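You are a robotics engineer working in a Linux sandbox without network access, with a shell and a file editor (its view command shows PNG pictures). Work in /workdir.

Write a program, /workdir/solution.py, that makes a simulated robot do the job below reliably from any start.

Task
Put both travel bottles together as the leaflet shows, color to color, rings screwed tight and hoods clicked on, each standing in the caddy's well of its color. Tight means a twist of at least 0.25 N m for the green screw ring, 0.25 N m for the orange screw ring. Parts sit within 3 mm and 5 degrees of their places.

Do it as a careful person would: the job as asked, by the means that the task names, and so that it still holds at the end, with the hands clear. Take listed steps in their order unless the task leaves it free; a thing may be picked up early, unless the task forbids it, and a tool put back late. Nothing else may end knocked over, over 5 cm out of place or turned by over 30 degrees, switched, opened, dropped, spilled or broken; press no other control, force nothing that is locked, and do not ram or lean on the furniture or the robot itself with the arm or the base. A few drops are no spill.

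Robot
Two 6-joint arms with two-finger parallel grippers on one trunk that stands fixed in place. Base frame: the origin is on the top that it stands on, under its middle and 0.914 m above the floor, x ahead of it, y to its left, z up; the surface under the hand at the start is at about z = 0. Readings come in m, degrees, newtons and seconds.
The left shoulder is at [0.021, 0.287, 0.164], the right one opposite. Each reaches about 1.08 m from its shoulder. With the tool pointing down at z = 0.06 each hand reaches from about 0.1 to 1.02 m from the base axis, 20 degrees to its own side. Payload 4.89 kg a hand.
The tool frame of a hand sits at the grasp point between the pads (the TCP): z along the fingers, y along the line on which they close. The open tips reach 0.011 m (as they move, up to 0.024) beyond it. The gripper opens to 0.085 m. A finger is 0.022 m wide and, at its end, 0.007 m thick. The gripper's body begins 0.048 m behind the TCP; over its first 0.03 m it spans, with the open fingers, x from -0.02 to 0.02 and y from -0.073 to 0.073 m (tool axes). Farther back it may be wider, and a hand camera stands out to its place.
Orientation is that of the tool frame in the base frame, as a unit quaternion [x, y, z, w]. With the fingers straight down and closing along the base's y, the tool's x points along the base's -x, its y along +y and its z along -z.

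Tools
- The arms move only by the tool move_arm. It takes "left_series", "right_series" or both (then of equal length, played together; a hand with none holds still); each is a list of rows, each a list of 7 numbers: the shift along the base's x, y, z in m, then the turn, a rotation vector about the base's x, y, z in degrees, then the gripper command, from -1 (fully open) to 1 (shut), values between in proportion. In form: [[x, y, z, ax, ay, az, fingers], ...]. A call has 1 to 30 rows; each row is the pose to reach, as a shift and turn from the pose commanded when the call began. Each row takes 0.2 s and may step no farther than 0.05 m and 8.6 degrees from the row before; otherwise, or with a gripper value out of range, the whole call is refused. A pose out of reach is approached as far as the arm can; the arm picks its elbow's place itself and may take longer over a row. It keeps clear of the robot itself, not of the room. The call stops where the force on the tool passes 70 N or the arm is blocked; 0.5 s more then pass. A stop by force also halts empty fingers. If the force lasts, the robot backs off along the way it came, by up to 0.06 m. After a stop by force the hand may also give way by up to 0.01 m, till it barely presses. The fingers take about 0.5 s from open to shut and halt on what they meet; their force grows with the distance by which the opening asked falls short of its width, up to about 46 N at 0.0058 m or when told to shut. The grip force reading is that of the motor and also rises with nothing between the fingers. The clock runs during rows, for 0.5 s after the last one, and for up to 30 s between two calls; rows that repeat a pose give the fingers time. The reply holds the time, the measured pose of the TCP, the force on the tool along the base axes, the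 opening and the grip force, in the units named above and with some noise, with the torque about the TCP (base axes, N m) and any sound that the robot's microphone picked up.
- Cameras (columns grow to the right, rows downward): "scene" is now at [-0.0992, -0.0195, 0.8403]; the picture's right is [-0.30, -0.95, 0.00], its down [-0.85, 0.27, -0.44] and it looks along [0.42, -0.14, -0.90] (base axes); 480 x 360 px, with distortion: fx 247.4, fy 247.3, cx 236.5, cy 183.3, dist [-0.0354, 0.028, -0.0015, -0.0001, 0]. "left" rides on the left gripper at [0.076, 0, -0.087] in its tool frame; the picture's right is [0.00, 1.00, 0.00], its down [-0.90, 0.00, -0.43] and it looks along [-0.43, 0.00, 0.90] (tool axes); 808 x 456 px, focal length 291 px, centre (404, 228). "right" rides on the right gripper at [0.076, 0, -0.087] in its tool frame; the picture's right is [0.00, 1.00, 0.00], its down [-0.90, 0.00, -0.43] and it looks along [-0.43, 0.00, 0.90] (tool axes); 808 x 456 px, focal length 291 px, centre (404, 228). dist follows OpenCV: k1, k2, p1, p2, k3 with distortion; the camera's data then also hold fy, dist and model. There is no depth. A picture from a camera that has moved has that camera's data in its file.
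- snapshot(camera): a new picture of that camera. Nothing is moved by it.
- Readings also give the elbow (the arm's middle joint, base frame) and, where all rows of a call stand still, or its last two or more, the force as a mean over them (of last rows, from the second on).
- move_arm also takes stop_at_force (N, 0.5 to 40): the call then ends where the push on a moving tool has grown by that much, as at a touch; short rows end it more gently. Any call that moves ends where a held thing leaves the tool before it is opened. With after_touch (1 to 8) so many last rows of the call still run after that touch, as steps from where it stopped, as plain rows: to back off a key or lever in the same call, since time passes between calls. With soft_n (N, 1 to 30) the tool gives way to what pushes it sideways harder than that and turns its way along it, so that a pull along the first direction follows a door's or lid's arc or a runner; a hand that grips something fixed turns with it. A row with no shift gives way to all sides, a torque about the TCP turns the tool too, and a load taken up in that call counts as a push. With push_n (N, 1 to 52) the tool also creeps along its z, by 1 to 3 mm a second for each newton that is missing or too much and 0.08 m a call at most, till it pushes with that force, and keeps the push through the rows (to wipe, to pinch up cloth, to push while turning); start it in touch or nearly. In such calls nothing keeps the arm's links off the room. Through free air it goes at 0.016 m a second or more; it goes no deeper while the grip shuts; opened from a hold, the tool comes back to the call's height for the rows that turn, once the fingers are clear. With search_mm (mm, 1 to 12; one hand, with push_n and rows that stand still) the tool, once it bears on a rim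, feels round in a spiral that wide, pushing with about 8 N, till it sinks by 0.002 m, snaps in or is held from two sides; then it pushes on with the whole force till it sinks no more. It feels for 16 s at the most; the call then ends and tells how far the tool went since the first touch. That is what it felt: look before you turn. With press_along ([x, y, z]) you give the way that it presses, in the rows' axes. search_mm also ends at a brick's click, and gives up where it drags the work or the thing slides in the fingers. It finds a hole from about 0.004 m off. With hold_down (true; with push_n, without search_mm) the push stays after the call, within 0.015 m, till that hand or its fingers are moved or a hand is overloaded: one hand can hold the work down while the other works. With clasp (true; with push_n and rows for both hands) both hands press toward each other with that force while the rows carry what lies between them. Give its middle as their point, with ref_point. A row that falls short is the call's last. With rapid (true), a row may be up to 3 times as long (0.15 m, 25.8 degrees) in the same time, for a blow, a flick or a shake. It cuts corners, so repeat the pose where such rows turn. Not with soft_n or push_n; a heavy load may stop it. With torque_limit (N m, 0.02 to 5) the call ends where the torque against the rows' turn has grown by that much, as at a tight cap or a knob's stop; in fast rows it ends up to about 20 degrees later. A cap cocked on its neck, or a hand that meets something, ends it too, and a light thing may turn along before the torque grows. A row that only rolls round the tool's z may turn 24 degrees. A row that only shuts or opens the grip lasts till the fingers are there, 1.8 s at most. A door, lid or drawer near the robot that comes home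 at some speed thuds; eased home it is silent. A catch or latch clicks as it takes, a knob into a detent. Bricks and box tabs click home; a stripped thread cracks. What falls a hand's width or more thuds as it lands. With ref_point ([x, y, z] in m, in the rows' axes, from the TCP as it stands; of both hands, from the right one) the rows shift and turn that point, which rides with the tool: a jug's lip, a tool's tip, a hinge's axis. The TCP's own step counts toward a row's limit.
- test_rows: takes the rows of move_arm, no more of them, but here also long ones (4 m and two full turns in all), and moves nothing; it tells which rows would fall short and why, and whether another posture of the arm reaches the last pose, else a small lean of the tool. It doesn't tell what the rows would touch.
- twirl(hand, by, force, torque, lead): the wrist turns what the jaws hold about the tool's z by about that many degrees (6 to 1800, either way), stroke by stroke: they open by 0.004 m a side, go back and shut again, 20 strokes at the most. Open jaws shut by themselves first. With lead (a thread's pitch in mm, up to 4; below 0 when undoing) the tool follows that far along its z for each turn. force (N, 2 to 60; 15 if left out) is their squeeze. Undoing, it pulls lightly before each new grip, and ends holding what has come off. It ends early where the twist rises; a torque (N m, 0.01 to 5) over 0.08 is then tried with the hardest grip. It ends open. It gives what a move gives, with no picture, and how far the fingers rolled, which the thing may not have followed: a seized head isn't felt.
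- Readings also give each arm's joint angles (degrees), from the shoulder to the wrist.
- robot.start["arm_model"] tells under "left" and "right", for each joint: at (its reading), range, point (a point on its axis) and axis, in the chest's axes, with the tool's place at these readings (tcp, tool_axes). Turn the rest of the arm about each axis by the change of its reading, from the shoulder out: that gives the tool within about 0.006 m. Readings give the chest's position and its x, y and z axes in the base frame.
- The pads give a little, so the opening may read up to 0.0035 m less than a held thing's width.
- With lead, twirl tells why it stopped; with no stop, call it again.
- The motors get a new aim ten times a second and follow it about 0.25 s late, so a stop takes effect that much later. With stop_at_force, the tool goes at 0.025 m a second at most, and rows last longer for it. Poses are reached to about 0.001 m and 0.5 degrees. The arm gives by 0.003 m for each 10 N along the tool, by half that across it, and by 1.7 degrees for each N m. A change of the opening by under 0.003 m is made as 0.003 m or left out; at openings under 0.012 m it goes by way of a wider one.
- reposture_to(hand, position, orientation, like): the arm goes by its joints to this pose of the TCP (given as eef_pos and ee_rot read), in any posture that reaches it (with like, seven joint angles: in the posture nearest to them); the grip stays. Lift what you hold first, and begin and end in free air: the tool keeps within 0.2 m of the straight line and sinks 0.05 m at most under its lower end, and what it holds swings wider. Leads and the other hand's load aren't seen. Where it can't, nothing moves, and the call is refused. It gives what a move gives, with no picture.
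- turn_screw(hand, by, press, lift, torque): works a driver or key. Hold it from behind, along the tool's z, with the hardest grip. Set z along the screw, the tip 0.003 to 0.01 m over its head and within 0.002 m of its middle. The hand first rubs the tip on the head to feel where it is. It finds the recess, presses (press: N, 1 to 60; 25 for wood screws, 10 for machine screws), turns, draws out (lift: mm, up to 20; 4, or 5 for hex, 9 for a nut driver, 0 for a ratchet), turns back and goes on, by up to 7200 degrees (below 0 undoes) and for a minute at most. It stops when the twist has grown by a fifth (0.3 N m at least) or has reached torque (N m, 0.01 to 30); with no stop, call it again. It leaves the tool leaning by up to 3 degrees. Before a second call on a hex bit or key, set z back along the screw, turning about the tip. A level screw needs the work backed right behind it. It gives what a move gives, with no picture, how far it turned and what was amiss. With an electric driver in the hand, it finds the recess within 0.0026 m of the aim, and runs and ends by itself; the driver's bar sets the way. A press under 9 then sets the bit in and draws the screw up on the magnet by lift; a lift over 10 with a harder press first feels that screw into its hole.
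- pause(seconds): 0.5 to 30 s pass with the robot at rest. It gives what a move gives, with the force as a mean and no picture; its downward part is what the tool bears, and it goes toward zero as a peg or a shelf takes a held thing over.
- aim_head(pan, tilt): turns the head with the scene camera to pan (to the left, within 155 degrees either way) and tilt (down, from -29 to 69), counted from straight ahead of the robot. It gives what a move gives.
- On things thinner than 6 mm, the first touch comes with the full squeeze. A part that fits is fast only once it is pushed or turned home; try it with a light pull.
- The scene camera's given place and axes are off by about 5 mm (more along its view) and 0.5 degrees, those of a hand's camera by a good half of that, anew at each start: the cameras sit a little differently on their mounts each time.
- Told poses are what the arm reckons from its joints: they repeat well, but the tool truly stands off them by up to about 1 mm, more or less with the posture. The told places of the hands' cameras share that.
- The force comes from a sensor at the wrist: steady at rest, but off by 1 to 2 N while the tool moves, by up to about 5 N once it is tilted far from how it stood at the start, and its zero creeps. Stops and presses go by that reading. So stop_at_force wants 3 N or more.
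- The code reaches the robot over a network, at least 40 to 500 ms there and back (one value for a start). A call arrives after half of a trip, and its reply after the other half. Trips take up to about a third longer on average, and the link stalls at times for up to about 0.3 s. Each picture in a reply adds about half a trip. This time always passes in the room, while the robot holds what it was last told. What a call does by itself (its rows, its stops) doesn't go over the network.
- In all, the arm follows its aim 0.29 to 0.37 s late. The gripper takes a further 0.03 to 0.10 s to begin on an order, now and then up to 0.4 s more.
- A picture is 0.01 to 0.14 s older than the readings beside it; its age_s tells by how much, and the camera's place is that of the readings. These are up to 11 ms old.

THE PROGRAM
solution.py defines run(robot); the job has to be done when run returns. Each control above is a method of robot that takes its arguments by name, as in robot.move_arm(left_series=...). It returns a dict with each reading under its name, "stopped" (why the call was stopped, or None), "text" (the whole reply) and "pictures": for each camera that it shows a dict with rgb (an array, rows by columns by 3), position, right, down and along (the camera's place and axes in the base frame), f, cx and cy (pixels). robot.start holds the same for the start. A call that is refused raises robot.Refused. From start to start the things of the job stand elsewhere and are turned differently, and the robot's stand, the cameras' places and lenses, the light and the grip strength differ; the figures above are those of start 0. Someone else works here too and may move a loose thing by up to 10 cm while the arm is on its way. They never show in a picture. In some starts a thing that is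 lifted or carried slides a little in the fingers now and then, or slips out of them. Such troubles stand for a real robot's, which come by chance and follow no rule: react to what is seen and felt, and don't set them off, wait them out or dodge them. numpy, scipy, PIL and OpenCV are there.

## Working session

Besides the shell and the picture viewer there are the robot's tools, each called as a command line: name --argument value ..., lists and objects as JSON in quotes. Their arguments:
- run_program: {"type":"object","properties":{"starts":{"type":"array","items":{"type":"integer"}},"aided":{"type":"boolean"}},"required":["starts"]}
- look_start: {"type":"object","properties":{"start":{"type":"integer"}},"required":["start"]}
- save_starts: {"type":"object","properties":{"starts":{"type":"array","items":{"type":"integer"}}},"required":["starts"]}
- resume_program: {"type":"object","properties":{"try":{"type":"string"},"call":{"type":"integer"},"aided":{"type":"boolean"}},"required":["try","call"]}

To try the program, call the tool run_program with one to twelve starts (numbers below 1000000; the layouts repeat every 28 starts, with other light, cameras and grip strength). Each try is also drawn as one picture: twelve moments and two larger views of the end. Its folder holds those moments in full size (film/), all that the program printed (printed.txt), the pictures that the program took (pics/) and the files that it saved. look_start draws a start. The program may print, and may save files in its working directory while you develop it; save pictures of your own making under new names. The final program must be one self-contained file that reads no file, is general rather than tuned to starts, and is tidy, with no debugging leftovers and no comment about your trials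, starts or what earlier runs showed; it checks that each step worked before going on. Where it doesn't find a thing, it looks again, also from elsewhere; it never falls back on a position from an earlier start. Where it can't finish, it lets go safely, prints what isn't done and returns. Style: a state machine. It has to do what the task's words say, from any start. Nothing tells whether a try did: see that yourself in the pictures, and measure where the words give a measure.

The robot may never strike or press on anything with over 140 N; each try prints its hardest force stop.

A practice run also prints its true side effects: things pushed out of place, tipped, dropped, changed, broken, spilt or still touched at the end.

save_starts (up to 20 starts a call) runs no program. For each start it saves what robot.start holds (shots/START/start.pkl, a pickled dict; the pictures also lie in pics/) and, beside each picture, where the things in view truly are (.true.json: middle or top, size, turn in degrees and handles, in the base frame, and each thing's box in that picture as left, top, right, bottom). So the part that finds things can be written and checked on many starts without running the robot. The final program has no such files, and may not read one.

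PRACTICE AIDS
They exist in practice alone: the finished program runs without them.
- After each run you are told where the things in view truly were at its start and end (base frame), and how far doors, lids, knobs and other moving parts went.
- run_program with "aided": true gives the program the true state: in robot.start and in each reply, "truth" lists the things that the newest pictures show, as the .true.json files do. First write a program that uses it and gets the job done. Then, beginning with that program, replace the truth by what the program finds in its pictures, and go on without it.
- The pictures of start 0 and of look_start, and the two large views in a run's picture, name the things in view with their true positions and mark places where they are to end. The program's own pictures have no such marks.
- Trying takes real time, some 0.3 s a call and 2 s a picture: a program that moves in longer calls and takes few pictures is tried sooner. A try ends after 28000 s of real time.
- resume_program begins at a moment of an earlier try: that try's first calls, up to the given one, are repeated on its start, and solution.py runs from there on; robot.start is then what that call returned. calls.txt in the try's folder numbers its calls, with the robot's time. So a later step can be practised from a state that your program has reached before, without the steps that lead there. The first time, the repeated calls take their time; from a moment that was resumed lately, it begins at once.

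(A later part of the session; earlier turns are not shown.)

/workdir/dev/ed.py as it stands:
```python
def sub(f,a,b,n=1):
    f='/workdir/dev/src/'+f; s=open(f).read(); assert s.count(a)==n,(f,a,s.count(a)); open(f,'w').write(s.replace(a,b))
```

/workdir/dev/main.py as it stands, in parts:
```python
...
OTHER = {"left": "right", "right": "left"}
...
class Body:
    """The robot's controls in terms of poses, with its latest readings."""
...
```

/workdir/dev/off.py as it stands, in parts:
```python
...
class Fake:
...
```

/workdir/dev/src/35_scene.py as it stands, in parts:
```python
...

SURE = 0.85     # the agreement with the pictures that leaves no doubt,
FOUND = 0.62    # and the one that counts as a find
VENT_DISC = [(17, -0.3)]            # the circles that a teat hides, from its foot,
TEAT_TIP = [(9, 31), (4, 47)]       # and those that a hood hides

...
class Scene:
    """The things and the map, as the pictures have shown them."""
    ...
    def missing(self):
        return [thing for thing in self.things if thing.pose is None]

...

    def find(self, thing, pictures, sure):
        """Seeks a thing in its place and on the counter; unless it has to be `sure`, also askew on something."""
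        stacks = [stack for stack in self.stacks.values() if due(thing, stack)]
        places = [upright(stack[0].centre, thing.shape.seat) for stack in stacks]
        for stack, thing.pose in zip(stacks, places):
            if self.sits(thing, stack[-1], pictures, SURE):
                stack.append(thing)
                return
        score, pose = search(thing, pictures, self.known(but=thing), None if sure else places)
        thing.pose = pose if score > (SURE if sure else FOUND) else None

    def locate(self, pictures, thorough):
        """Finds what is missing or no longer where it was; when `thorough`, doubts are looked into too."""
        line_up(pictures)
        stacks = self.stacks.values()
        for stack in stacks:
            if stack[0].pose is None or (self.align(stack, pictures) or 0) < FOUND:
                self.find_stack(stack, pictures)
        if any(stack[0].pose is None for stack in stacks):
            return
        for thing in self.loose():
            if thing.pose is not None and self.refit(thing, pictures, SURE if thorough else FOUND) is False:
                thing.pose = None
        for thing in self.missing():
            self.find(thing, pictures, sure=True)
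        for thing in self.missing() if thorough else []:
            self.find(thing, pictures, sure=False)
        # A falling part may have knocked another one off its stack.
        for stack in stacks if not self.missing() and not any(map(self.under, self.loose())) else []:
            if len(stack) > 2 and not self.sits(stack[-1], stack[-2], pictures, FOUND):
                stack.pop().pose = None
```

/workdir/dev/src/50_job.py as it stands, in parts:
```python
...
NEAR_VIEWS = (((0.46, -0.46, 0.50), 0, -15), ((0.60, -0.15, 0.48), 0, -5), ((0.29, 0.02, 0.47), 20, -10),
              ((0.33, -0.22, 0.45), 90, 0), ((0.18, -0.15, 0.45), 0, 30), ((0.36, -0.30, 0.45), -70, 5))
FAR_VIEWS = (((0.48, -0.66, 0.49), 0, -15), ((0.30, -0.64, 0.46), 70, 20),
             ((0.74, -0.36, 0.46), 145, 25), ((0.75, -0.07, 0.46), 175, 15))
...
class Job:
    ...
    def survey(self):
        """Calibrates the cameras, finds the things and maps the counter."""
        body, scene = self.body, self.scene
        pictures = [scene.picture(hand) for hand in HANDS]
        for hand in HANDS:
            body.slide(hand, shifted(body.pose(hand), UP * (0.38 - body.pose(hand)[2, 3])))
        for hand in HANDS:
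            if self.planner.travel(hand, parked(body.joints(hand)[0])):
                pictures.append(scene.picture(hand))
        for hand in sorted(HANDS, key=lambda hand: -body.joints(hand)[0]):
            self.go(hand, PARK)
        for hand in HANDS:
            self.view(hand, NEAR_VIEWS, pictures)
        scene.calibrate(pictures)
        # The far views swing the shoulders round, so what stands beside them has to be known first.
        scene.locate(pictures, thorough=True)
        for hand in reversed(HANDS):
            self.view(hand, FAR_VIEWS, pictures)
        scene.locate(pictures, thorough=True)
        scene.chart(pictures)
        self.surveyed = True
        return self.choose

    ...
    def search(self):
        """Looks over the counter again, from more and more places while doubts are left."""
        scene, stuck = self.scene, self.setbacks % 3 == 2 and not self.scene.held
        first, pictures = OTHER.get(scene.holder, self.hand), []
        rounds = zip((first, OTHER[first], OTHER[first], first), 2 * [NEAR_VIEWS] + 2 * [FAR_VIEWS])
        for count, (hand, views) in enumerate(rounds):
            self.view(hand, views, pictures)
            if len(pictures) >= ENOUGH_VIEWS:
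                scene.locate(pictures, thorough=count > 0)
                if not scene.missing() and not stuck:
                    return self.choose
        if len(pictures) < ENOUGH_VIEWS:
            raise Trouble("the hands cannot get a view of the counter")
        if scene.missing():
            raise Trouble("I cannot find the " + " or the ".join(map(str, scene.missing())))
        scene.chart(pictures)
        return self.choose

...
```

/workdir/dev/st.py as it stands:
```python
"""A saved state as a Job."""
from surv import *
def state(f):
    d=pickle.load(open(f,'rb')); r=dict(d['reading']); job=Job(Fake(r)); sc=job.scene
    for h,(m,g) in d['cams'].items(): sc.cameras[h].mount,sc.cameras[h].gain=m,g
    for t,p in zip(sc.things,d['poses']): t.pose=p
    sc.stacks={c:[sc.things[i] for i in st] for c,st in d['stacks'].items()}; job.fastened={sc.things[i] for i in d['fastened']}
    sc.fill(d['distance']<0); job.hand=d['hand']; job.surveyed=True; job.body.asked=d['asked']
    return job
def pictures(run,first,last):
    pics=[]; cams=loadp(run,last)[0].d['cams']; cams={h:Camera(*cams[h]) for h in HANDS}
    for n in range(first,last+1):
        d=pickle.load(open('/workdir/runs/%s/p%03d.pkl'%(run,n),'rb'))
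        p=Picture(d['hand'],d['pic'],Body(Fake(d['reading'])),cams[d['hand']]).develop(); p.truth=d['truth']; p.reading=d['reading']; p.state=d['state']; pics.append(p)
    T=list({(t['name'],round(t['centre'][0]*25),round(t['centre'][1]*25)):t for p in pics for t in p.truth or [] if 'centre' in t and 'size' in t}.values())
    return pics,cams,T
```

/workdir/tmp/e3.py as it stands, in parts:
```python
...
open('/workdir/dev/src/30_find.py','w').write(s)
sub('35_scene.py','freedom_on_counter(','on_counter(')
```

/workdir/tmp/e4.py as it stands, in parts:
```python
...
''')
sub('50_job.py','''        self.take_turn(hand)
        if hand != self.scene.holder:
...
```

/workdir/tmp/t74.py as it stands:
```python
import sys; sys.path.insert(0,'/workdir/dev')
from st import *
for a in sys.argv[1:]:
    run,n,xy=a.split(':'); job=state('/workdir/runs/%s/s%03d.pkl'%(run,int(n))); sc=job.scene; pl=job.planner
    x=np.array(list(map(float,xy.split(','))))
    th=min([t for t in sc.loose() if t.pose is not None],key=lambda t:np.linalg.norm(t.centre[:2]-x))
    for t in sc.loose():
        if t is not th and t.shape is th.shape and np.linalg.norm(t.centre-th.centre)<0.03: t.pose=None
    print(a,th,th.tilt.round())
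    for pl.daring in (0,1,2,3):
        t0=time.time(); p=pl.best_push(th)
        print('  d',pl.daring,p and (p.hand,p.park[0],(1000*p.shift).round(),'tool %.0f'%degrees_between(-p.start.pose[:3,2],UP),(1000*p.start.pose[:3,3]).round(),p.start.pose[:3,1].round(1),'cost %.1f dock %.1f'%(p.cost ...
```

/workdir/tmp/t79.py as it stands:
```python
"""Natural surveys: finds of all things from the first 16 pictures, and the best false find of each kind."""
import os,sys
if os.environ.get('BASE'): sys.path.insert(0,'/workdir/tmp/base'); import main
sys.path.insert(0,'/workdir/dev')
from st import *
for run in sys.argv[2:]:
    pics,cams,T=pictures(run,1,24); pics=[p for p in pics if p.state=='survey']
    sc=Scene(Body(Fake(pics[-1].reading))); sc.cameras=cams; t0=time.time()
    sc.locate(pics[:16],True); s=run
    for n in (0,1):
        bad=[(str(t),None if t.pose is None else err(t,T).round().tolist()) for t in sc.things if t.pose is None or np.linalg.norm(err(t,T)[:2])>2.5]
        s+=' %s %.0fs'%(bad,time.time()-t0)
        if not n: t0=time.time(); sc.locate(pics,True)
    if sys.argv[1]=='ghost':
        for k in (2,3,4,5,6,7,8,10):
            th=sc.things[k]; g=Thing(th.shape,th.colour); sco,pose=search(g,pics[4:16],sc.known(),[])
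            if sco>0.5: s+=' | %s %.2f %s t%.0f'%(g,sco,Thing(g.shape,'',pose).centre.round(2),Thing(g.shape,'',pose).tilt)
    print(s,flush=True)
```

```bash
cd /workdir; sleep 575; wc -l tmp/o79base.txt tmp/o79new.txt
```

```text
   23 tmp/o79base.txt
   20 tmp/o79new.txt
   43 total
```

```bash
cd /workdir; while pgrep -f t79.py >/dev/null; do sleep 5; done; sed 's/_start/:/; s/  */ /g; s/\[ /[/g' tmp/o79base.txt | cut -c1-210; echo; sed 's/_start/:/; s/  */ /g; s/\[ /[/g' tmp/o79new.txt | cut -c1-230
```

```text
028:48 [] 10s [] 5s | green bottle 0.54 [0.43 0.21 0.03] t90 | orange bottle 0.53 [0.44 0.14 0.03] t90 | green hood 0.55 [0.27 -0.34 0.03] t0 | orange hood 0.59 [0.27 0.14 0.03] t0 | green ring 0.91 [0.21 -0.14
028:49 [] 22s [] 6s | green hood 0.64 [0.21 0.05 0.03] t0 | orange hood 0.68 [0.18 0.48 0.03] t108 | green ring 0.92 [0.1 -0.11 0.03] t140 | orange ring 0.91 [0.24 -0.17 0.04] t42 | blue vent 0.89 [0.31 0.07 0.
028:50 [] 9s [] 5s | green bottle 0.56 [0.44 0.26 0.04] t123 | green hood 0.60 [0.34 -0.18 0.03] t0 | orange hood 0.66 [0.28 0.43 0.03] t0 | green ring 0.92 [0.29 -0.36 0.03] t147 | orange ring 0.91 [0.11 -0.17
028:51 [] 9s [] 6s | green bottle 0.53 [0.44 0.25 0.03] t90 | orange bottle 0.52 [0.44 0.2 0.03] t90 | green hood 0.52 [0.54 -0.22 0.03] t0 | orange hood 0.58 [0.27 0.42 0.03] t0 | green ring 0.91 [0.13 -0.24 0
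029:52 [] 12s [] 6s | orange bottle 0.52 [0.45 0.18 0.05] t128 | green hood 0.56 [0.44 -0.37 0.03] t0 | orange hood 0.59 [0.13 0.12 0.03] t0 | green ring 0.90 [0.25 -0.26 0.03] t152 | orange ring 0.91 [0.34 -0.
029:53 [] 7s [] 5s | green bottle 0.54 [0.22 0.1 0.06] t71 | orange bottle 0.53 [0.14 0.07 0.07] t111 | green hood 0.61 [0.29 -0.03 0.03] t0 | orange hood 0.58 [0.21 0.54 0.03] t108 | green ring 0.92 [0.14 -0.1
029:54 [] 8s [] 5s | green bottle 0.56 [0.45 0.26 0.04] t121 | orange bottle 0.54 [0.45 0.21 0.05] t128 | green hood 0.61 [0.08 -0.1 0.03] t108 | orange hood 0.59 [0.33 0.35 0.03] t0 | green ring 0.90 [0.16 -0.
029:55 [] 9s [] 5s | green bottle 0.54 [0.46 0.15 0.05] t125 | orange bottle 0.52 [0.45 0.1 0.03] t91 | green hood 0.60 [0.57 -0.2 0.03] t0 | orange hood 0.57 [0.17 0.24 0.03] t0 | green ring 0.91 [0.49 -0.37 0
029:56 [] 9s [] 5s | orange bottle 0.51 [0.43 0.04 0.03] t91 | green hood 0.53 [0.25 -0.35 0.03] t0 | orange hood 0.65 [0.28 0.23 0.03] t0 | green ring 0.91 [0.07 -0.21 0.03] t141 | orange ring 0.89 [0.24 -0.24
029:57 [] 13s [] 5s | orange bottle 0.51 [0.37 -0.28 0.03] t90 | green hood 0.67 [0.18 -0.12 0.03] t0 | orange hood 0.64 [0.26 0.55 0.03] t0 | green ring 0.91 [0.04 -0.16 0.04] t52 | orange ring 0.91 [0.37 -0.2
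029:58 [] 9s [] 5s | green bottle 0.58 [0.53 -0.05 0.07] t94 | green hood 0.63 [0.23 -0.24 0.03] t0 | orange hood 0.58 [0.25 0.27 0.03] t0 | green ring 0.92 [0.29 -0.12 0.03] t162 | orange ring 0.91 [0.35 -0.46
029:59 [] 9s [] 6s | green bottle 0.54 [0.43 0.2 0.03] t90 | green hood 0.65 [0.31 -0.21 0.03] t0 | orange hood 0.60 [0.33 0.14 0.03] t0 | green ring 0.92 [0.21 -0.4 0.03] t147 | orange ring 0.91 [0.57 -0.31 0.
029:60 [] 14s [] 5s | green hood 0.57 [0.14 -0.19 0.03] t0 | orange hood 0.60 [0.23 0.39 0.03] t0 | green ring 0.92 [0.28 -0.46 0.04] t63 | orange ring 0.90 [0.29 -0.27 0.03] t119 | blue vent 0.89 [0.35 0.05 0.
029:61 [('green bottle', [-3.0, -2.0, -1.0])] 10s [('green bottle', [-3.0, -2.0, -1.0])] 4s | green bottle 0.50 [0.41 0.08 0.03] t90 | green hood 0.62 [0.2 -0.54 0.03] t108 | orange hood 0.71 [0.17 0.16 0.03] t
029:62 [] 8s [] 5s | green hood 0.56 [0.22 -0.38 0.03] t0 | orange hood 0.65 [0.18 0.31 0.03] t0 | green ring 0.90 [0.07 -0.25 0.06] t67 | orange ring 0.82 [0.23 -0.22 0.05] t121 | blue vent 0.88 [0.46 0.02 0.0
029:63 [] 11s [] 5s | green bottle 0.55 [0.22 -0.1 0.06] t70 | green hood 0.73 [0.03 -0.28 0.03] t108 | orange hood 0.58 [0.25 0.11 0.03] t0 | green ring 0.90 [0.18 -0.23 0.03] t150 | orange ring 0.91 [0.28 -0.
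031:64 [] 9s [] 5s | green bottle 0.55 [0.37 0.09 0.05] t130 | green hood 0.66 [0.19 -0.15 0.03] t0 | orange hood 0.63 [0.2 0.02 0.03] t0 | green ring 0.92 [0.52 -0.28 0.03] t150 | orange ring 0.91 [0.25 -0.31 
031:65 [] 8s [] 5s | green bottle 0.55 [0.39 0.17 0.03] t90 | green hood 0.59 [0.31 -0.27 0.03] t0 | orange hood 0.61 [0.28 0.15 0.03] t0 | green ring 0.92 [0.17 -0.28 0.03] t149 | orange ring 0.91 [0.4 -0.4 0.
031:66 [] 10s [] 6s | green bottle 0.63 [0.13 0.04 0.05] t0 | green hood 0.54 [0.14 0.03 0.03] t0 | orange hood 0.68 [0.16 0.28 0.03] t0 | green ring 0.91 [0.3 -0.44 0.03] t139 | orange ring 0.83 [0.22 -0.28 0.
031:67 [] 9s [] 6s | green bottle 0.53 [0.41 0.24 0.03] t90 | orange bottle 0.52 [0.41 0.18 0.03] t91 | green hood 0.80 [0.04 -0.21 0.06] t119 | orange hood 0.60 [0.28 0.4 0.03] t0 | green ring 0.92 [0.02 -0.23
031:68 [] 11s [] 6s | green bottle 0.56 [0.44 0.2 0.03] t90 | green hood 0.56 [0.24 -0.21 0.03] t0 | orange hood 0.59 [0.2 0.2 0.03] t0 | green ring 0.92 [0.04 -0.18 0.03] t146 | orange ring 0.91 [0.2 -0.11 0.0
031:69 [] 12s [] 6s | green bottle 0.53 [0.45 0.31 0.03] t91 | green hood 0.69 [0.17 -0.24 0.03] t0 | orange hood 0.54 [0.3 0.47 0.03] t108 | green ring 0.92 [0.5 -0.26 0.03] t150 | orange ring 0.91 [0.21 0.01 
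031:70 [] 11s [] 6s | green bottle 0.51 [0.45 0.18 0.05] t121 | green hood 0.56 [0.3 -0.17 0.03] t0 | orange hood 0.65 [0.21 0.27 0.03] t0 | green ring 0.91 [0.2 -0.31 0.03] t150 | orange ring 0.91 [0.35 -0.4 0
031:71 [] 9s [] 6s | green bottle 0.50 [0.34 0. 0.05] t88 | green hood 0.54 [0.43 -0.42 0.03] t0 | orange hood 0.59 [0.15 0.22 0.03] t0 | green ring 0.92 [0.03 -0.26 0.04] t135 | orange ring 0.91 [0.13 -0.04 0.
031:72 [] 16s [] 7s | green bottle 0.52 [0.44 0.36 0.03] t91 | green hood 0.57 [0.14 -0.21 0.03] t0 | orange hood 0.64 [0.31 0.45 0.03] t0 | green ring 0.91 [0.32 -0.3 0.03] t156 | orange ring 0.91 [0.15 -0.12 
031:73 [] 18s [] 5s | green bottle 0.54 [0.46 0.32 0.04] t121 | green hood 0.60 [0.41 -0.29 0.03] t0 | orange hood 0.64 [0.18 0.2 0.03] t0 | green ring 0.92 [0.12 0.07 0.03] t146 | orange ring 0.91 [0.15 -0.07 
031:74 [] 9s [] 6s | green bottle 0.52 [0.41 0.24 0.03] t90 | orange bottle 0.51 [0.41 0.19 0.03] t90 | green hood 0.78 [0.15 -0.01 0.03] t0 | orange hood 0.63 [0.2 0.36 0.03] t0 | green ring 0.91 [0.13 -0.29 0
Traceback (most recent call last):
 File "/workdir/tmp/t79.py", line 7, in <module>
 pics,cams,T=pictures(run,1,24); pics=[p for p in pics if p.state=='survey']
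 ~~~~~~~~^^^^^^^^^^
 File "/workdir/dev/st.py", line 11, in pictures
 pics=[]; cams=loadp(run,last)[0].d['cams']; cams={h:Camera(*cams[h]) for h in HANDS}
 ~~~~~^^^^^^^^^^
 File "/workdir/dev/view.py", line 4, in loadp
 d=pickle.load(open((glob.glob('/workdir/runs/%s/p%03d.pkl'%(run,n))+glob.glob('/workdir/runs/%s*/p%03d.pkl'%(run,n)))[0],'rb'))
 ~~~~~~~~~~~~~~~~~~~~~~~~~~~~~~~~~~~~~~~~~~~~~~~~~~~~~~~~~~~~~~~~~~~~~~~~~~~~~~~~~~~~~~~~~~~~~~~~~~^^^
IndexError: list index out of range

028:48 [] 14s [] 5s | green bottle 0.54 [0.44 0.21 0.03] t90 | orange bottle 0.52 [0.44 0.14 0.03] t90 | green ring 0.59 [0.43 0.2 0.04] t110 | orange ring 0.50 [0.7 -0.37 0.07] t100 | grey teat 0.68 [0.41 0.14 0.02] t0
028:49 [] 24s [] 6s | green bottle 0.51 [0.4 0.48 0.04] t109 | green hood 0.65 [0.36 -0.64 0.12] t114 | green ring 0.67 [0.41 -0.66 0.03] t104 | orange ring 0.66 [0.68 -0.26 0.03] t104 | grey teat 0.67 [0.03 -0.03 0.07] t117
028:50 [] 15s [] 5s | green bottle 0.55 [0.44 0.26 0.04] t123 | green hood 0.50 [0.45 -0.76 0.03] t108 | green ring 0.53 [0.43 0.27 0.03] t105 | orange ring 0.53 [0.7 -0.32 0.06] t107 | grey teat 0.70 [0.4 0.2 0.02] t0
028:51 [] 15s [] 6s | green bottle 0.52 [0.44 0.25 0.03] t90 | orange bottle 0.53 [0.44 0.2 0.03] t91 | green ring 0.58 [0.49 -0.73 0.07] t89 | grey teat 0.77 [0.03 0. 0.02] t0
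029:52 [] 20s [] 5s | green bottle 0.54 [0.43 0.24 0.03] t91 | green ring 0.52 [0.42 0.22 0.07] t109 | grey teat 0.67 [0.42 0.16 0.02] t0
029:53 [] 13s [] 5s | green bottle 0.53 [0.37 0.36 0.05] t126 | green hood 0.65 [0.36 -0.64 0.12] t114 | green ring 0.64 [0.5 -0.62 0.03] t104 | orange ring 0.63 [0.68 -0.26 0.03] t104 | grey teat 0.56 [0.67 -0.13 0.01] t113
029:54 [] 13s [] 5s | green bottle 0.53 [0.44 0.26 0.03] t90 | orange bottle 0.50 [0.45 0.21 0.04] t126 | green hood 0.51 [0.48 -0.75 0.03] t108 | green ring 0.54 [0.39 -0.74 0.07] t122 | orange ring 0.53 [0.7 -0.32 0.06] t105 | g
029:55 [] 16s [] 5s | green bottle 0.51 [0.44 0.15 0.03] t90 | orange bottle 0.52 [0.45 0.1 0.03] t90 | green hood 0.60 [0.57 -0.2 0.03] t0 | green ring 0.53 [0.59 -0.19 0.03] t104 | grey teat 0.69 [0.42 0.09 0.02] t0
029:56 [] 15s [] 5s | green bottle 0.52 [0.43 0.09 0.03] t90 | orange bottle 0.50 [0.43 0.04 0.03] t91 | green ring 0.53 [0.43 0.2 0.03] t104 | grey teat 0.69 [0.41 0.03 0.02] t0
029:57 [] 19s [] 5s | green bottle 0.56 [0.39 0.4 0.05] t124 | green hood 0.65 [0.36 -0.64 0.12] t115 | green ring 0.67 [0.41 -0.66 0.03] t104 | orange ring 0.59 [0.68 -0.26 0.03] t103 | grey teat 0.64 [0.39 -0.04 0.02] t0
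029:58 [] 14s [] 5s | green bottle 0.50 [0.63 -0.02 0.03] t90 | green hood 0.61 [0.63 -0.01 0.03] t108 | green ring 0.68 [0.62 -0.02 0.03] t104 | grey teat 0.67 [0.14 -0.4 0.03] t135
029:59 [] 17s [] 6s | green bottle 0.54 [0.43 0.2 0.03] t90 | green ring 0.55 [0.42 0.2 0.04] t111 | grey teat 0.67 [0.13 -0.39 0.06] t15
029:60 [] 20s [] 16s | green hood 0.52 [0.37 -0.77 0.06] t110 | orange hood 0.53 [0.7 -0.39 0.03] t108 | green ring 0.57 [0.38 -0.74 0.09] t104 | orange ring 0.54 [0.71 -0.43 0.01] t0 | grey teat 0.65 [0.57 -0.02 0.02] t0
029:61 [('green bottle', [-3.0, -2.0, -1.0])] 14s [('green bottle', [-3.0, -2.0, -1.0])] 4s | green bottle 0.50 [0.41 0.08 0.03] t90 | green ring 0.55 [0.38 0.18 0.03] t104 | grey teat 0.71 [0.41 0.02 0.02] t0
029:62 [] 13s [] 5s | green bottle 0.53 [0.44 0.2 0.03] t90 | grey teat 0.68 [0.42 -0.18 0.02] t0
029:63 [] 16s [] 5s | green bottle 0.52 [0.36 0.16 0.03] t90 | green ring 0.57 [0.35 0.16 0.04] t96 | orange ring 0.56 [0.71 -0.46 0.01] t0 | grey teat 0.65 [0.39 -0.23 0.02] t0
031:64 [] 14s [] 6s | green bottle 0.50 [0.36 0.18 0.04] t100 | green ring 0.54 [0.36 0.09 0.04] t102 | grey teat 0.68 [0.13 -0.4 0.03] t139
031:65 [] 15s [] 6s | green bottle 0.55 [0.39 0.17 0.03] t90 | green ring 0.57 [0.39 0.17 0.03] t104 | grey teat 0.71 [0.36 0.11 0.02] t0
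031:66 [] 17s [] 6s | green bottle 0.53 [0.39 0.25 0.03] t90 | green hood 0.54 [0.46 -0.67 0.11] t120 | green ring 0.56 [0.39 0.25 0.04] t100 | orange ring 0.56 [0.68 -0.36 0.03] t104 | grey teat 0.67 [0.37 -0.22 0.02] t0
031:67 [] 15s [] 6s | green bottle 0.53 [0.41 0.24 0.03] t90 | orange bottle 0.51 [0.41 0.18 0.03] t90 | orange hood 0.54 [0.7 -0.37 0.07] t175 | green ring 0.52 [0.4 0.23 0.03] t104 | orange ring 0.54 [0.7 -0.37 0.06] t77 | grey 
031:68 [] 18s [] 6s | green bottle 0.53 [0.44 0.21 0.03] t90 | green ring 0.51 [0.43 0.19 0.05] t95 | grey teat 0.67 [0.42 0.13 0.02] t0
031:69 [] 18s [] 6s | green bottle 0.55 [0.46 0.3 0.04] t120 | green hood 0.54 [0.47 -0.75 0.03] t108 | green ring 0.52 [0.43 0.29 0.05] t93 | orange ring 0.54 [0.7 -0.32 0.06] t106 | grey teat 0.73 [0.42 0.23 0.02] t0
031:70 [] 16s [] 6s | green bottle 0.52 [0.43 0.19 0.03] t90 | green ring 0.54 [0.43 0.18 0.05] t94 | grey teat 0.68 [0.41 0.12 0.02] t0
031:71 [] 16s [] 6s | green ring 0.50 [0.36 0.25 0.04] t88 | grey teat 0.65 [0.34 0.18 0.02] t0
031:72 [] 16s [] 5s | green bottle 0.53 [0.44 0.35 0.04] t119 | green hood 0.57 [0.51 -0.78 0.09] t118 | green ring 0.53 [0.43 0.35 0.03] t104 | orange ring 0.53 [0.7 -0.32 0.06] t107 | grey teat 0.69 [0.41 0.28 0.02] t0
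031:73 [] 21s [] 5s | green bottle 0.55 [0.46 0.32 0.04] t121 | green hood 0.55 [0.47 -0.76 0.03] t108 | green ring 0.54 [0.44 0.32 0.03] t105 | orange ring 0.55 [0.7 -0.32 0.06] t109 | grey teat 0.69 [0.42 0.25 0.02] t0
031:74 [] 14s [] 5s | green bottle 0.52 [0.41 0.24 0.03] t90 | green ring 0.54 [0.48 -0.8 0.03] t104 | orange ring 0.50 [0.69 -0.36 0.07] t110 | grey teat 0.69 [0.42 -0.22 0.02] t0
Traceback (most recent call last):
 File "/workdir/tmp/t79.py", line 7, in <module>
 pics,cams,T=pictures(run,1,24); pics=[p for p in pics if p.state=='survey']
 ~~~~~~~~^^^^^^^^^^
 File "/workdir/dev/st.py", line 11, in pictures
 pics=[]; cams=loadp(run,last)[0].d['cams']; cams={h:Camera(*cams[h]) for h in HANDS}
 ~~~~~^^^^^^^^^^
 File "/workdir/dev/view.py", line 4, in loadp
 d=pickle.load(open((glob.glob('/workdir/runs/%s/p%03d.pkl'%(run,n))+glob.glob('/workdir/runs/%s*/p%03d.pkl'%(run,n)))[0],'rb'))
 ~~~~~~~~~~~~~~~~~~~~~~~~~~~~~~~~~~~~~~~~~~~~~~~~~~~~~~~~~~~~~~~~~~~~~~~~~~~~~~~~~~~~~~~~~~~~~~~~~~^^^
IndexError: list index out of range
```

```bash
cd /workdir; export OMP_NUM_THREADS=1; python3 - <<'E'
import sys; sys.path.insert(0,'/workdir/dev')
from ed import sub
sub('35_scene.py','''SURE = 0.85     # the agreement with the pictures that leaves no doubt,
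FOUND = 0.62    # and the one that counts as a find
''','''SURE = 0.85     # the agreement with the pictures that leaves no doubt,
LIKELY = 0.76   # the one that other things seldom reach,
FOUND = 0.62    # and the one that counts as a find when there is nothing better
''')
sub('35_scene.py','''    def find(self, thing, pictures, sure):
        """Seeks a thing in its place and on the counter; unless it has to be `sure`, also askew on something."""''','''    def find(self, thing, pictures, least):
        """Seeks a thing in its place and on the counter; unless it has to be SURE, also askew on something."""''')
sub('35_scene.py','''None if sure else places)
        thing.pose = pose if score > (SURE if sure else FOUND) else None''','''places if least < SURE else None)
        thing.pose = pose if score > least else None''')
sub('35_scene.py','''    def locate(self, pictures, thorough):
        """Finds what is missing or no longer where it was; when `thorough`, doubts are looked into too."""''','''    def locate(self, pictures, least):
        """Finds what is missing or no longer where it was; a search that takes doubtful finds also reviews them."""''')
sub('35_scene.py','''SURE if thorough else FOUND) is False:''','''SURE if least < SURE else FOUND) is False:''')
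sub('35_scene.py','''            self.find(thing, pictures, sure=True)
        for thing in self.missing() if thorough else []:
            self.find(thing, pictures, sure=False)''','''            self.find(thing, pictures, SURE)
        for thing in self.missing() if least < SURE else []:
            self.find(thing, pictures, least)''')
s=open('/workdir/dev/src/50_job.py').read().replace('scene.locate(pictures, thorough=True)','scene.locate(pictures, FOUND)'); open('/workdir/dev/src/50_job.py','w').write(s)
sub('50_job.py','''        rounds = zip((first, OTHER[first], OTHER[first], first), 2 * [NEAR_VIEWS] + 2 * [FAR_VIEWS])
        for count, (hand, views) in enumerate(rounds):''','''        for hand, views, least in ((first, NEAR_VIEWS, SURE), (OTHER[first], NEAR_VIEWS, LIKELY),
                                   (OTHER[first], FAR_VIEWS, LIKELY), (first, FAR_VIEWS, FOUND)):''')
sub('50_job.py','''scene.locate(pictures, thorough=count > 0)''','''scene.locate(pictures, least)''')
E
python3 dev/build.py dev/tail_log.py
cat > tmp/t80.py <<'E'
import sys; sys.path.insert(0,'/workdir/dev')
from st import *
pics,cams,T=pictures('031_start75',1,17); pics=pics[:16]
sc=Scene(Body(Fake(pics[-1].reading))); sc.cameras=cams; sc.locate(pics,FOUND)
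for t in sc.things: print(t,None if t.pose is None else (err(t,T).round(1),round(t.tilt)))
E
python3 tmp/t80.py | tail -4 &
python3 tmp/t73.py 028_start40 029_start56 031_start71; wait
ls runs/031_start65/s*.pkl runs/031_start71/s*.pkl runs/031_start74/s*.pkl | xargs -n1 basename | tr '\n' ' '; grep -A1 "^NUDGE" runs/031_start*/log.txt | grep -v "^--" | cut -c6-140 | paste - - | cut -c1-200
```

```text
028t40 36 12 bottle true z 27 tilt 90 | 0.57 tilt 90 err 185 6s
028t40 59 6 bottle true z 28 tilt 90 | 0.97 tilt 90 err 1 2s
028t40 73 6 vent true z 31 tilt 140 | 0.96 tilt 140 err 1 3s
028t40 82 12 bottle true z 28 tilt 90 | 0.95 tilt 90 err 1 4s
028t40 104 6 bottle true z 28 tilt 90 | 1.05 tilt 90 err 1 1s
blue vent (array([-0.2,  0.8,  0.5]), 0)
blue vent (array([-0.6,  0.6, -0.7]), 77)
grey teat (array([0.1, 0.2, 0. ]), 0)
grey teat (array([0.1, 0.3, 0. ]), 0)
028t40 113 6 bottle true z 27 tilt 90 | 0.96 tilt 90 err 1 3s
028t40 132 6 vent true z 13 tilt 74 | 0.93 tilt 74 err 1 2s
028t40 141 12 vent true z 13 tilt 74 | 0.95 tilt 74 err 1 3s
028t40 218 6 hood true z 27 tilt 108 | 0.94 tilt 108 err 3 1s
029t56 35 12 bottle true z 28 tilt 90 | 1.06 tilt 90 err 1 4s
029t56 76 6 bottle true z 28 tilt 90 | 0.96 tilt 90 err 1 2s
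029t56 85 12 bottle true z 28 tilt 90 | 0.91 tilt 90 err 1 4s
029t56 111 6 vent true z 14 tilt 74 | 0.92 tilt 74 err 1 2s
029t56 181 12 teat true z 88 tilt 0 | 0.68 tilt 0 err 359 6s
031t71 30 12 bottle true z 28 tilt 90 | 0.87 tilt 90 err 1 4s
031t71 47 12 bottle true z 27 tilt 90 | 0.97 tilt 90 err 1 4s
031t71 84 12 bottle true z 28 tilt 90 | 0.95 tilt 90 err 1 4s
031t71 140 12 bottle true z 59 tilt 0 | 0.48 tilt 90 err 302 6s
s051.pkl s070.pkl s111.pkl s159.pkl s188.pkl s198.pkl s238.pkl s274.pkl s294.pkl s321.pkl s369.pkl s388.pkl s411.pkl s463.pkl s484.pkl s510.pkl s550.pkl s562.pkl s579.pkl s626.pkl s638.pkl s650.pkl s691.pkl s708.pkl s728.pkl s773.pkl s794.pkl s051.pkl s092.pkl s149.pkl s169.pkl s197.pkl s256.pkl s274.pkl s293.pkl s333.pkl s390.pkl s403.pkl s445.pkl s051.pkl s090.pkl s136.pkl s157.pkl s175.pkl s188.pkl s228.pkl s249.pkl s261.pkl s312.pkl s358.pkl s383.pkl 031_start64/log.txt:NUDGE #243 real 911	031_start64/log.txt-   orange ring 198.7 24.6 9.5 tilt 0 left tool 0 shift 50.6 42.4 0.0 cost -0.7
031_start65/log.txt:NUDGE #111 real 350	031_start65/log.txt-   orange bottle 329.0 172.8 27.5 tilt 90 left tool 0 shift -17.0 96.5 0.0 cost 3.9
031_start65/log.txt:NUDGE #238 real 781	031_start65/log.txt-   orange bottle 330.4 175.9 27.5 tilt 90 right tool 25 shift -17.0 96.5 0.0 cost 3.4
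031_start65/log.txt:NUDGE #321 real 1047	031_start65/log.txt-   blue vent 648.4 -224.0 13.5 tilt 74 right tool 50 shift -98.0 0.0 0.0 cost 1.6
031_start65/log.txt:NUDGE #411 real 1290	031_start65/log.txt-   blue vent 243.3 -202.1 14.2 tilt 74 left tool 25 shift 58.2 48.9 0.0 cost -0.2
031_start65/log.txt:NUDGE #562 real 1736	031_start65/log.txt-   blue vent 648.1 -222.7 13.5 tilt 74 right tool 50 shift -92.1 -33.5 0.0 cost 2.7
031_start65/log.txt:NUDGE #579 real 1781	031_start65/log.txt-   blue vent 648.5 -223.0 13.5 tilt 74 right tool 50 shift -98.0 0.0 0.0 cost 3.5
031_start65/log.txt:NUDGE #650 real 1974	031_start65/log.txt-   blue vent 645.5 -222.7 13.5 tilt 74 right tool 50 shift -92.1 -33.5 0.0 cost 4.8
031_start65/log.txt:NUDGE #691 real 2079	031_start65/log.txt-   blue vent 645.9 -223.2 13.5 tilt 74 right tool 50 shift -92.1 -33.5 0.0 cost 4.8
031_start65/log.txt:NUDGE #728 real 2171	031_start65/log.txt-   blue vent 646.3 -222.5 13.5 tilt 74 right tool 50 shift -17.0 -96.5 0.0 cost 7.1
031_start65/log.txt:NUDGE #794 real 2366	031_start65/log.txt-   blue vent 650.7 -221.8 14.0 tilt 74 right tool 50 shift -98.0 0.0 0.0 cost 6.3
031_start66/log.txt:NUDGE #337 real 812	031_start66/log.txt-   green ring 133.3 49.6 9.5 tilt 0 left tool 25 shift 49.0 84.9 0.0 cost -0.4
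031_start66/log.txt:NUDGE #387 real 948	031_start66/log.txt-   green ring 136.5 50.2 9.5 tilt 0 right tool 0 shift 32.0 -55.4 0.0 cost -0.6
031_start66/log.txt:NUDGE #485 real 1297	031_start66/log.txt-   orange ring 152.1 238.9 9.5 tilt 0 left tool 25 shift 98.0 0.0 0.0 cost -1.1
031_start68/log.txt:NUDGE #266 real 897	031_start68/log.txt-   orange ring 205.8 200.4 9.5 tilt 0 left tool 0 shift 50.6 42.4 0.0 cost -0.6
031_start68/log.txt:NUDGE #423 real 1485	031_start68/log.txt-   orange hood 181.1 115.8 28.0 tilt 0 left tool 0 shift 75.1 63.0 0.0 cost -1.5
031_start70/log.txt:NUDGE #335 real 910	031_start70/log.txt-   grey teat 204.6 383.4 20.0 tilt 0 left tool 50 shift 50.7 18.5 0.0 cost 0.4
031_start70/log.txt:NUDGE #383 real 1049	031_start70/log.txt-   grey teat 205.4 382.7 20.0 tilt 0 left tool 25 shift 50.7 18.5 0.0 cost 0.5
031_start70/log.txt:NUDGE #500 real 1484	031_start70/log.txt-   orange ring 342.7 119.3 9.5 tilt 180 left tool 0 shift -19.0 32.9 0.0 cost -1.1
031_start70/log.txt:NUDGE #548 real 1622	031_start70/log.txt-   orange ring 342.5 120.0 9.5 tilt 180 left tool 0 shift -19.0 32.9 0.0 cost -1.1
031_start71/log.txt:NUDGE #149 real 459	031_start71/log.txt-   orange bottle 183.2 -14.2 27.5 tilt 90 right tool 0 shift 36.0 -62.4 0.0 cost -1.8
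031_start71/log.txt:NUDGE #445 real 1330	031_start71/log.txt-   green bottle 406.0 140.7 27.5 tilt 90 right tool 25 shift -90.2 -32.8 0.0 cost 3.8
031_start72/log.txt:NUDGE #305 real 956	031_start72/log.txt-   orange ring 357.8 426.6 9.5 tilt 180 left tool 0 shift -17.0 -96.5 0.0 cost -0.5
031_start72/log.txt:NUDGE #352 real 1077	031_start72/log.txt-   orange ring 358.0 426.1 9.5 tilt 180 left tool 0 shift -17.0 -96.5 0.0 cost 0.1
031_start73/log.txt:NUDGE #243 real 824	031_start73/log.txt-   orange ring 203.2 161.4 9.5 tilt 180 left tool 0 shift 48.0 83.1 0.0 cost -0.7
031_start73/log.txt:NUDGE #289 real 946	031_start73/log.txt-   orange ring 203.3 162.6 9.5 tilt 180 left tool 0 shift 48.0 83.1 0.0 cost -0.7
031_start74/log.txt:NUDGE #90 real 275	031_start74/log.txt-   green bottle 500.9 -595.6 27.5 tilt 89 right tool 50 shift -92.1 33.5 0.0 cost -0.7
031_start74/log.txt:NUDGE #136 real 396	031_start74/log.txt-   green bottle 498.2 -600.1 27.5 tilt 89 right tool 25 shift 92.1 33.5 0.0 cost -0.2
031_start74/log.txt:NUDGE #228 real 669	031_start74/log.txt-   green bottle 589.9 -581.0 27.2 tilt 90 right tool 50 shift -49.0 84.9 0.0 cost 3.3
031_start74/log.txt:NUDGE #261 real 769	031_start74/log.txt-   green bottle 591.0 -593.6 27.2 tilt 90 right tool 50 shift -49.0 84.9 0.0 cost 6.1
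```

```bash
cd /workdir; export OMP_NUM_THREADS=1; sed -i 's/for pl.daring in (0,1,2,3):/for pl.daring in (0,2):/' tmp/t74.py
python3 tmp/t74.py 031_start65:111:0.329,0.173 031_start65:562:0.648,-0.223 031_start66:337:0.133,0.05 031_start70:335:0.205,0.383 031_start70:500:0.343,0.119 > tmp/a.txt 2>&1 &
python3 tmp/t74.py 031_start71:445:0.406,0.141 031_start72:305:0.358,0.427 031_start73:243:0.203,0.161 031_start74:90:0.5,-0.596 031_start74:228:0.59,-0.58 031_start74:261:0.59,-0.59; wait; cat tmp/a.txt
```

```text
031_start71:445:0.406,0.141 green bottle 90.0
  d 0 None 2s
  d 2 ('left', np.float64(-18.0), array([ 92., -34.,   0.]), 'tool 25', array([331., 151.,  30.]), array([-0.5,  0.9,  0. ]), 'cost 5.9 dock 5.4') 4s
031_start72:305:0.358,0.427 orange ring 180.0
  d 0 ('left', np.float64(-18.0), array([ -18., -103.,    0.]), 'tool 0', array([357., 473.,  28.]), array([0., 1., 0.]), 'cost -0.3 dock 0.2') 2s
  d 2 ('left', np.float64(-18.0), array([ -18., -103.,    0.]), 'tool 0', array([366., 472.,  28.]), array([0., 1., 0.]), 'cost 0.2 dock 1.5') 4s
031_start73:243:0.203,0.161 orange ring 180.0
  d 0 ('left', np.float64(-18.0), array([52., 89.,  0.]), 'tool 0', array([180., 122.,  28.]), array([0., 1., 0.]), 'cost -0.7 dock 0.0') 4s
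  d 2 ('left', np.float64(-18.0), array([52., 89.,  0.]), 'tool 0', array([180., 122.,  28.]), array([ 0.5, -0.9,  0. ]), 'cost 0.3 dock 1.0') 4s
031_start74:90:0.5,-0.596 green bottle 89.0
  d 0 ('right', np.float64(-18.0), array([97., 35.,  0.]), 'tool 50', array([ 424., -606.,   28.]), array([0.9, 0.3, 0. ]), 'cost -0.1 dock 1.2') 3s
  d 2 ('right', np.float64(-18.0), array([97., 35.,  0.]), 'tool 25', array([ 425., -604.,   30.]), array([0.9, 0.3, 0. ]), 'cost 2.9 dock 3.2') 3s
031_start74:228:0.59,-0.58 green bottle 90.0
  d 0 ('right', np.float64(-18.0), array([21.,  8.,  0.]), 'tool 50', array([ 512., -591.,   28.]), array([0.8, 0.6, 0. ]), 'cost 1.5 dock 1.2') 2s
  d 2 ('right', np.float64(-18.0), array([27., 10.,  0.]), 'tool 25', array([ 510., -589.,   30.]), array([0.9, 0.5, 0. ]), 'cost 3.4 dock 1.0') 2s
031_start74:261:0.59,-0.59 green bottle 90.0
  d 0 ('right', np.float64(-18.0), array([35., 13.,  0.]), 'tool 50', array([ 505., -596.,   28.]), array([0.8, 0.6, 0. ]), 'cost 2.0 dock 1.2') 2s
  d 2 ('right', np.float64(-18.0), array([35., 13.,  0.]), 'tool 50', array([ 513., -602.,   28.]), array([0.9, 0.3, 0. ]), 'cost 5.2 dock 5.1') 2s
031_start65:111:0.329,0.173 orange bottle 90.0
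  d 0 None 1s
  d 2 ('left', np.float64(-18.0), array([-18., 103.,   0.]), 'tool 25', array([331.,  96.,  30.]), array([-0.2,  1. ,  0. ]), 'cost 7.7 dock 8.5') 2s
031_start65:562:0.648,-0.223 blue vent 74.0
  d 0 None 2s
  d 2 ('right', np.float64(-18.0), array([ 22., -37.,   0.]), 'tool 50', array([ 628., -212.,   28.]), array([-0.9,  0.3,  0. ]), 'cost 10.8 dock 9.7') 2s
031_start66:337:0.133,0.05 green ring 0.0
  d 0 ('left', np.float64(-18.0), array([ 38., -65.,   0.]), 'tool 0', array([109.,  91.,  28.]), array([ 0.5, -0.9,  0. ]), 'cost -0.4 dock 0.0') 13s
  d 2 ('left', np.float64(-18.0), array([ 44., -16.,   0.]), 'tool 25', array([96., 72., 30.]), array([ 0.6, -0.8,  0. ]), 'cost -0.2 dock 0.0') 13s
031_start70:335:0.205,0.383 grey teat 0.0
  d 0 ('left', np.float64(-18.0), array([57., 21.,  0.]), 'tool 50', array([182., 359.,  29.]), array([-0.6, -0.8,  0. ]), 'cost 0.5 dock 0.1') 1s
  d 2 ('left', np.float64(-18.0), array([57., 21.,  0.]), 'tool 50', array([182., 359.,  29.]), array([-0.6, -0.8,  0. ]), 'cost 3.0 dock 2.1') 1s
031_start70:500:0.343,0.119 orange ring 180.0
  d 0 ('left', np.float64(-18.0), array([-22.,  39.,   0.]), 'tool 0', array([367.,  78.,  28.]), array([-0.3,  0.9,  0. ]), 'cost -1.1 dock 0.0') 22s
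  d 2 ('left', np.float64(-18.0), array([-22.,  39.,   0.]), 'tool 25', array([358.,  81.,  30.]), array([0.3, 0.9, 0. ]), 'cost -0.6 dock 0.0') 29s
```

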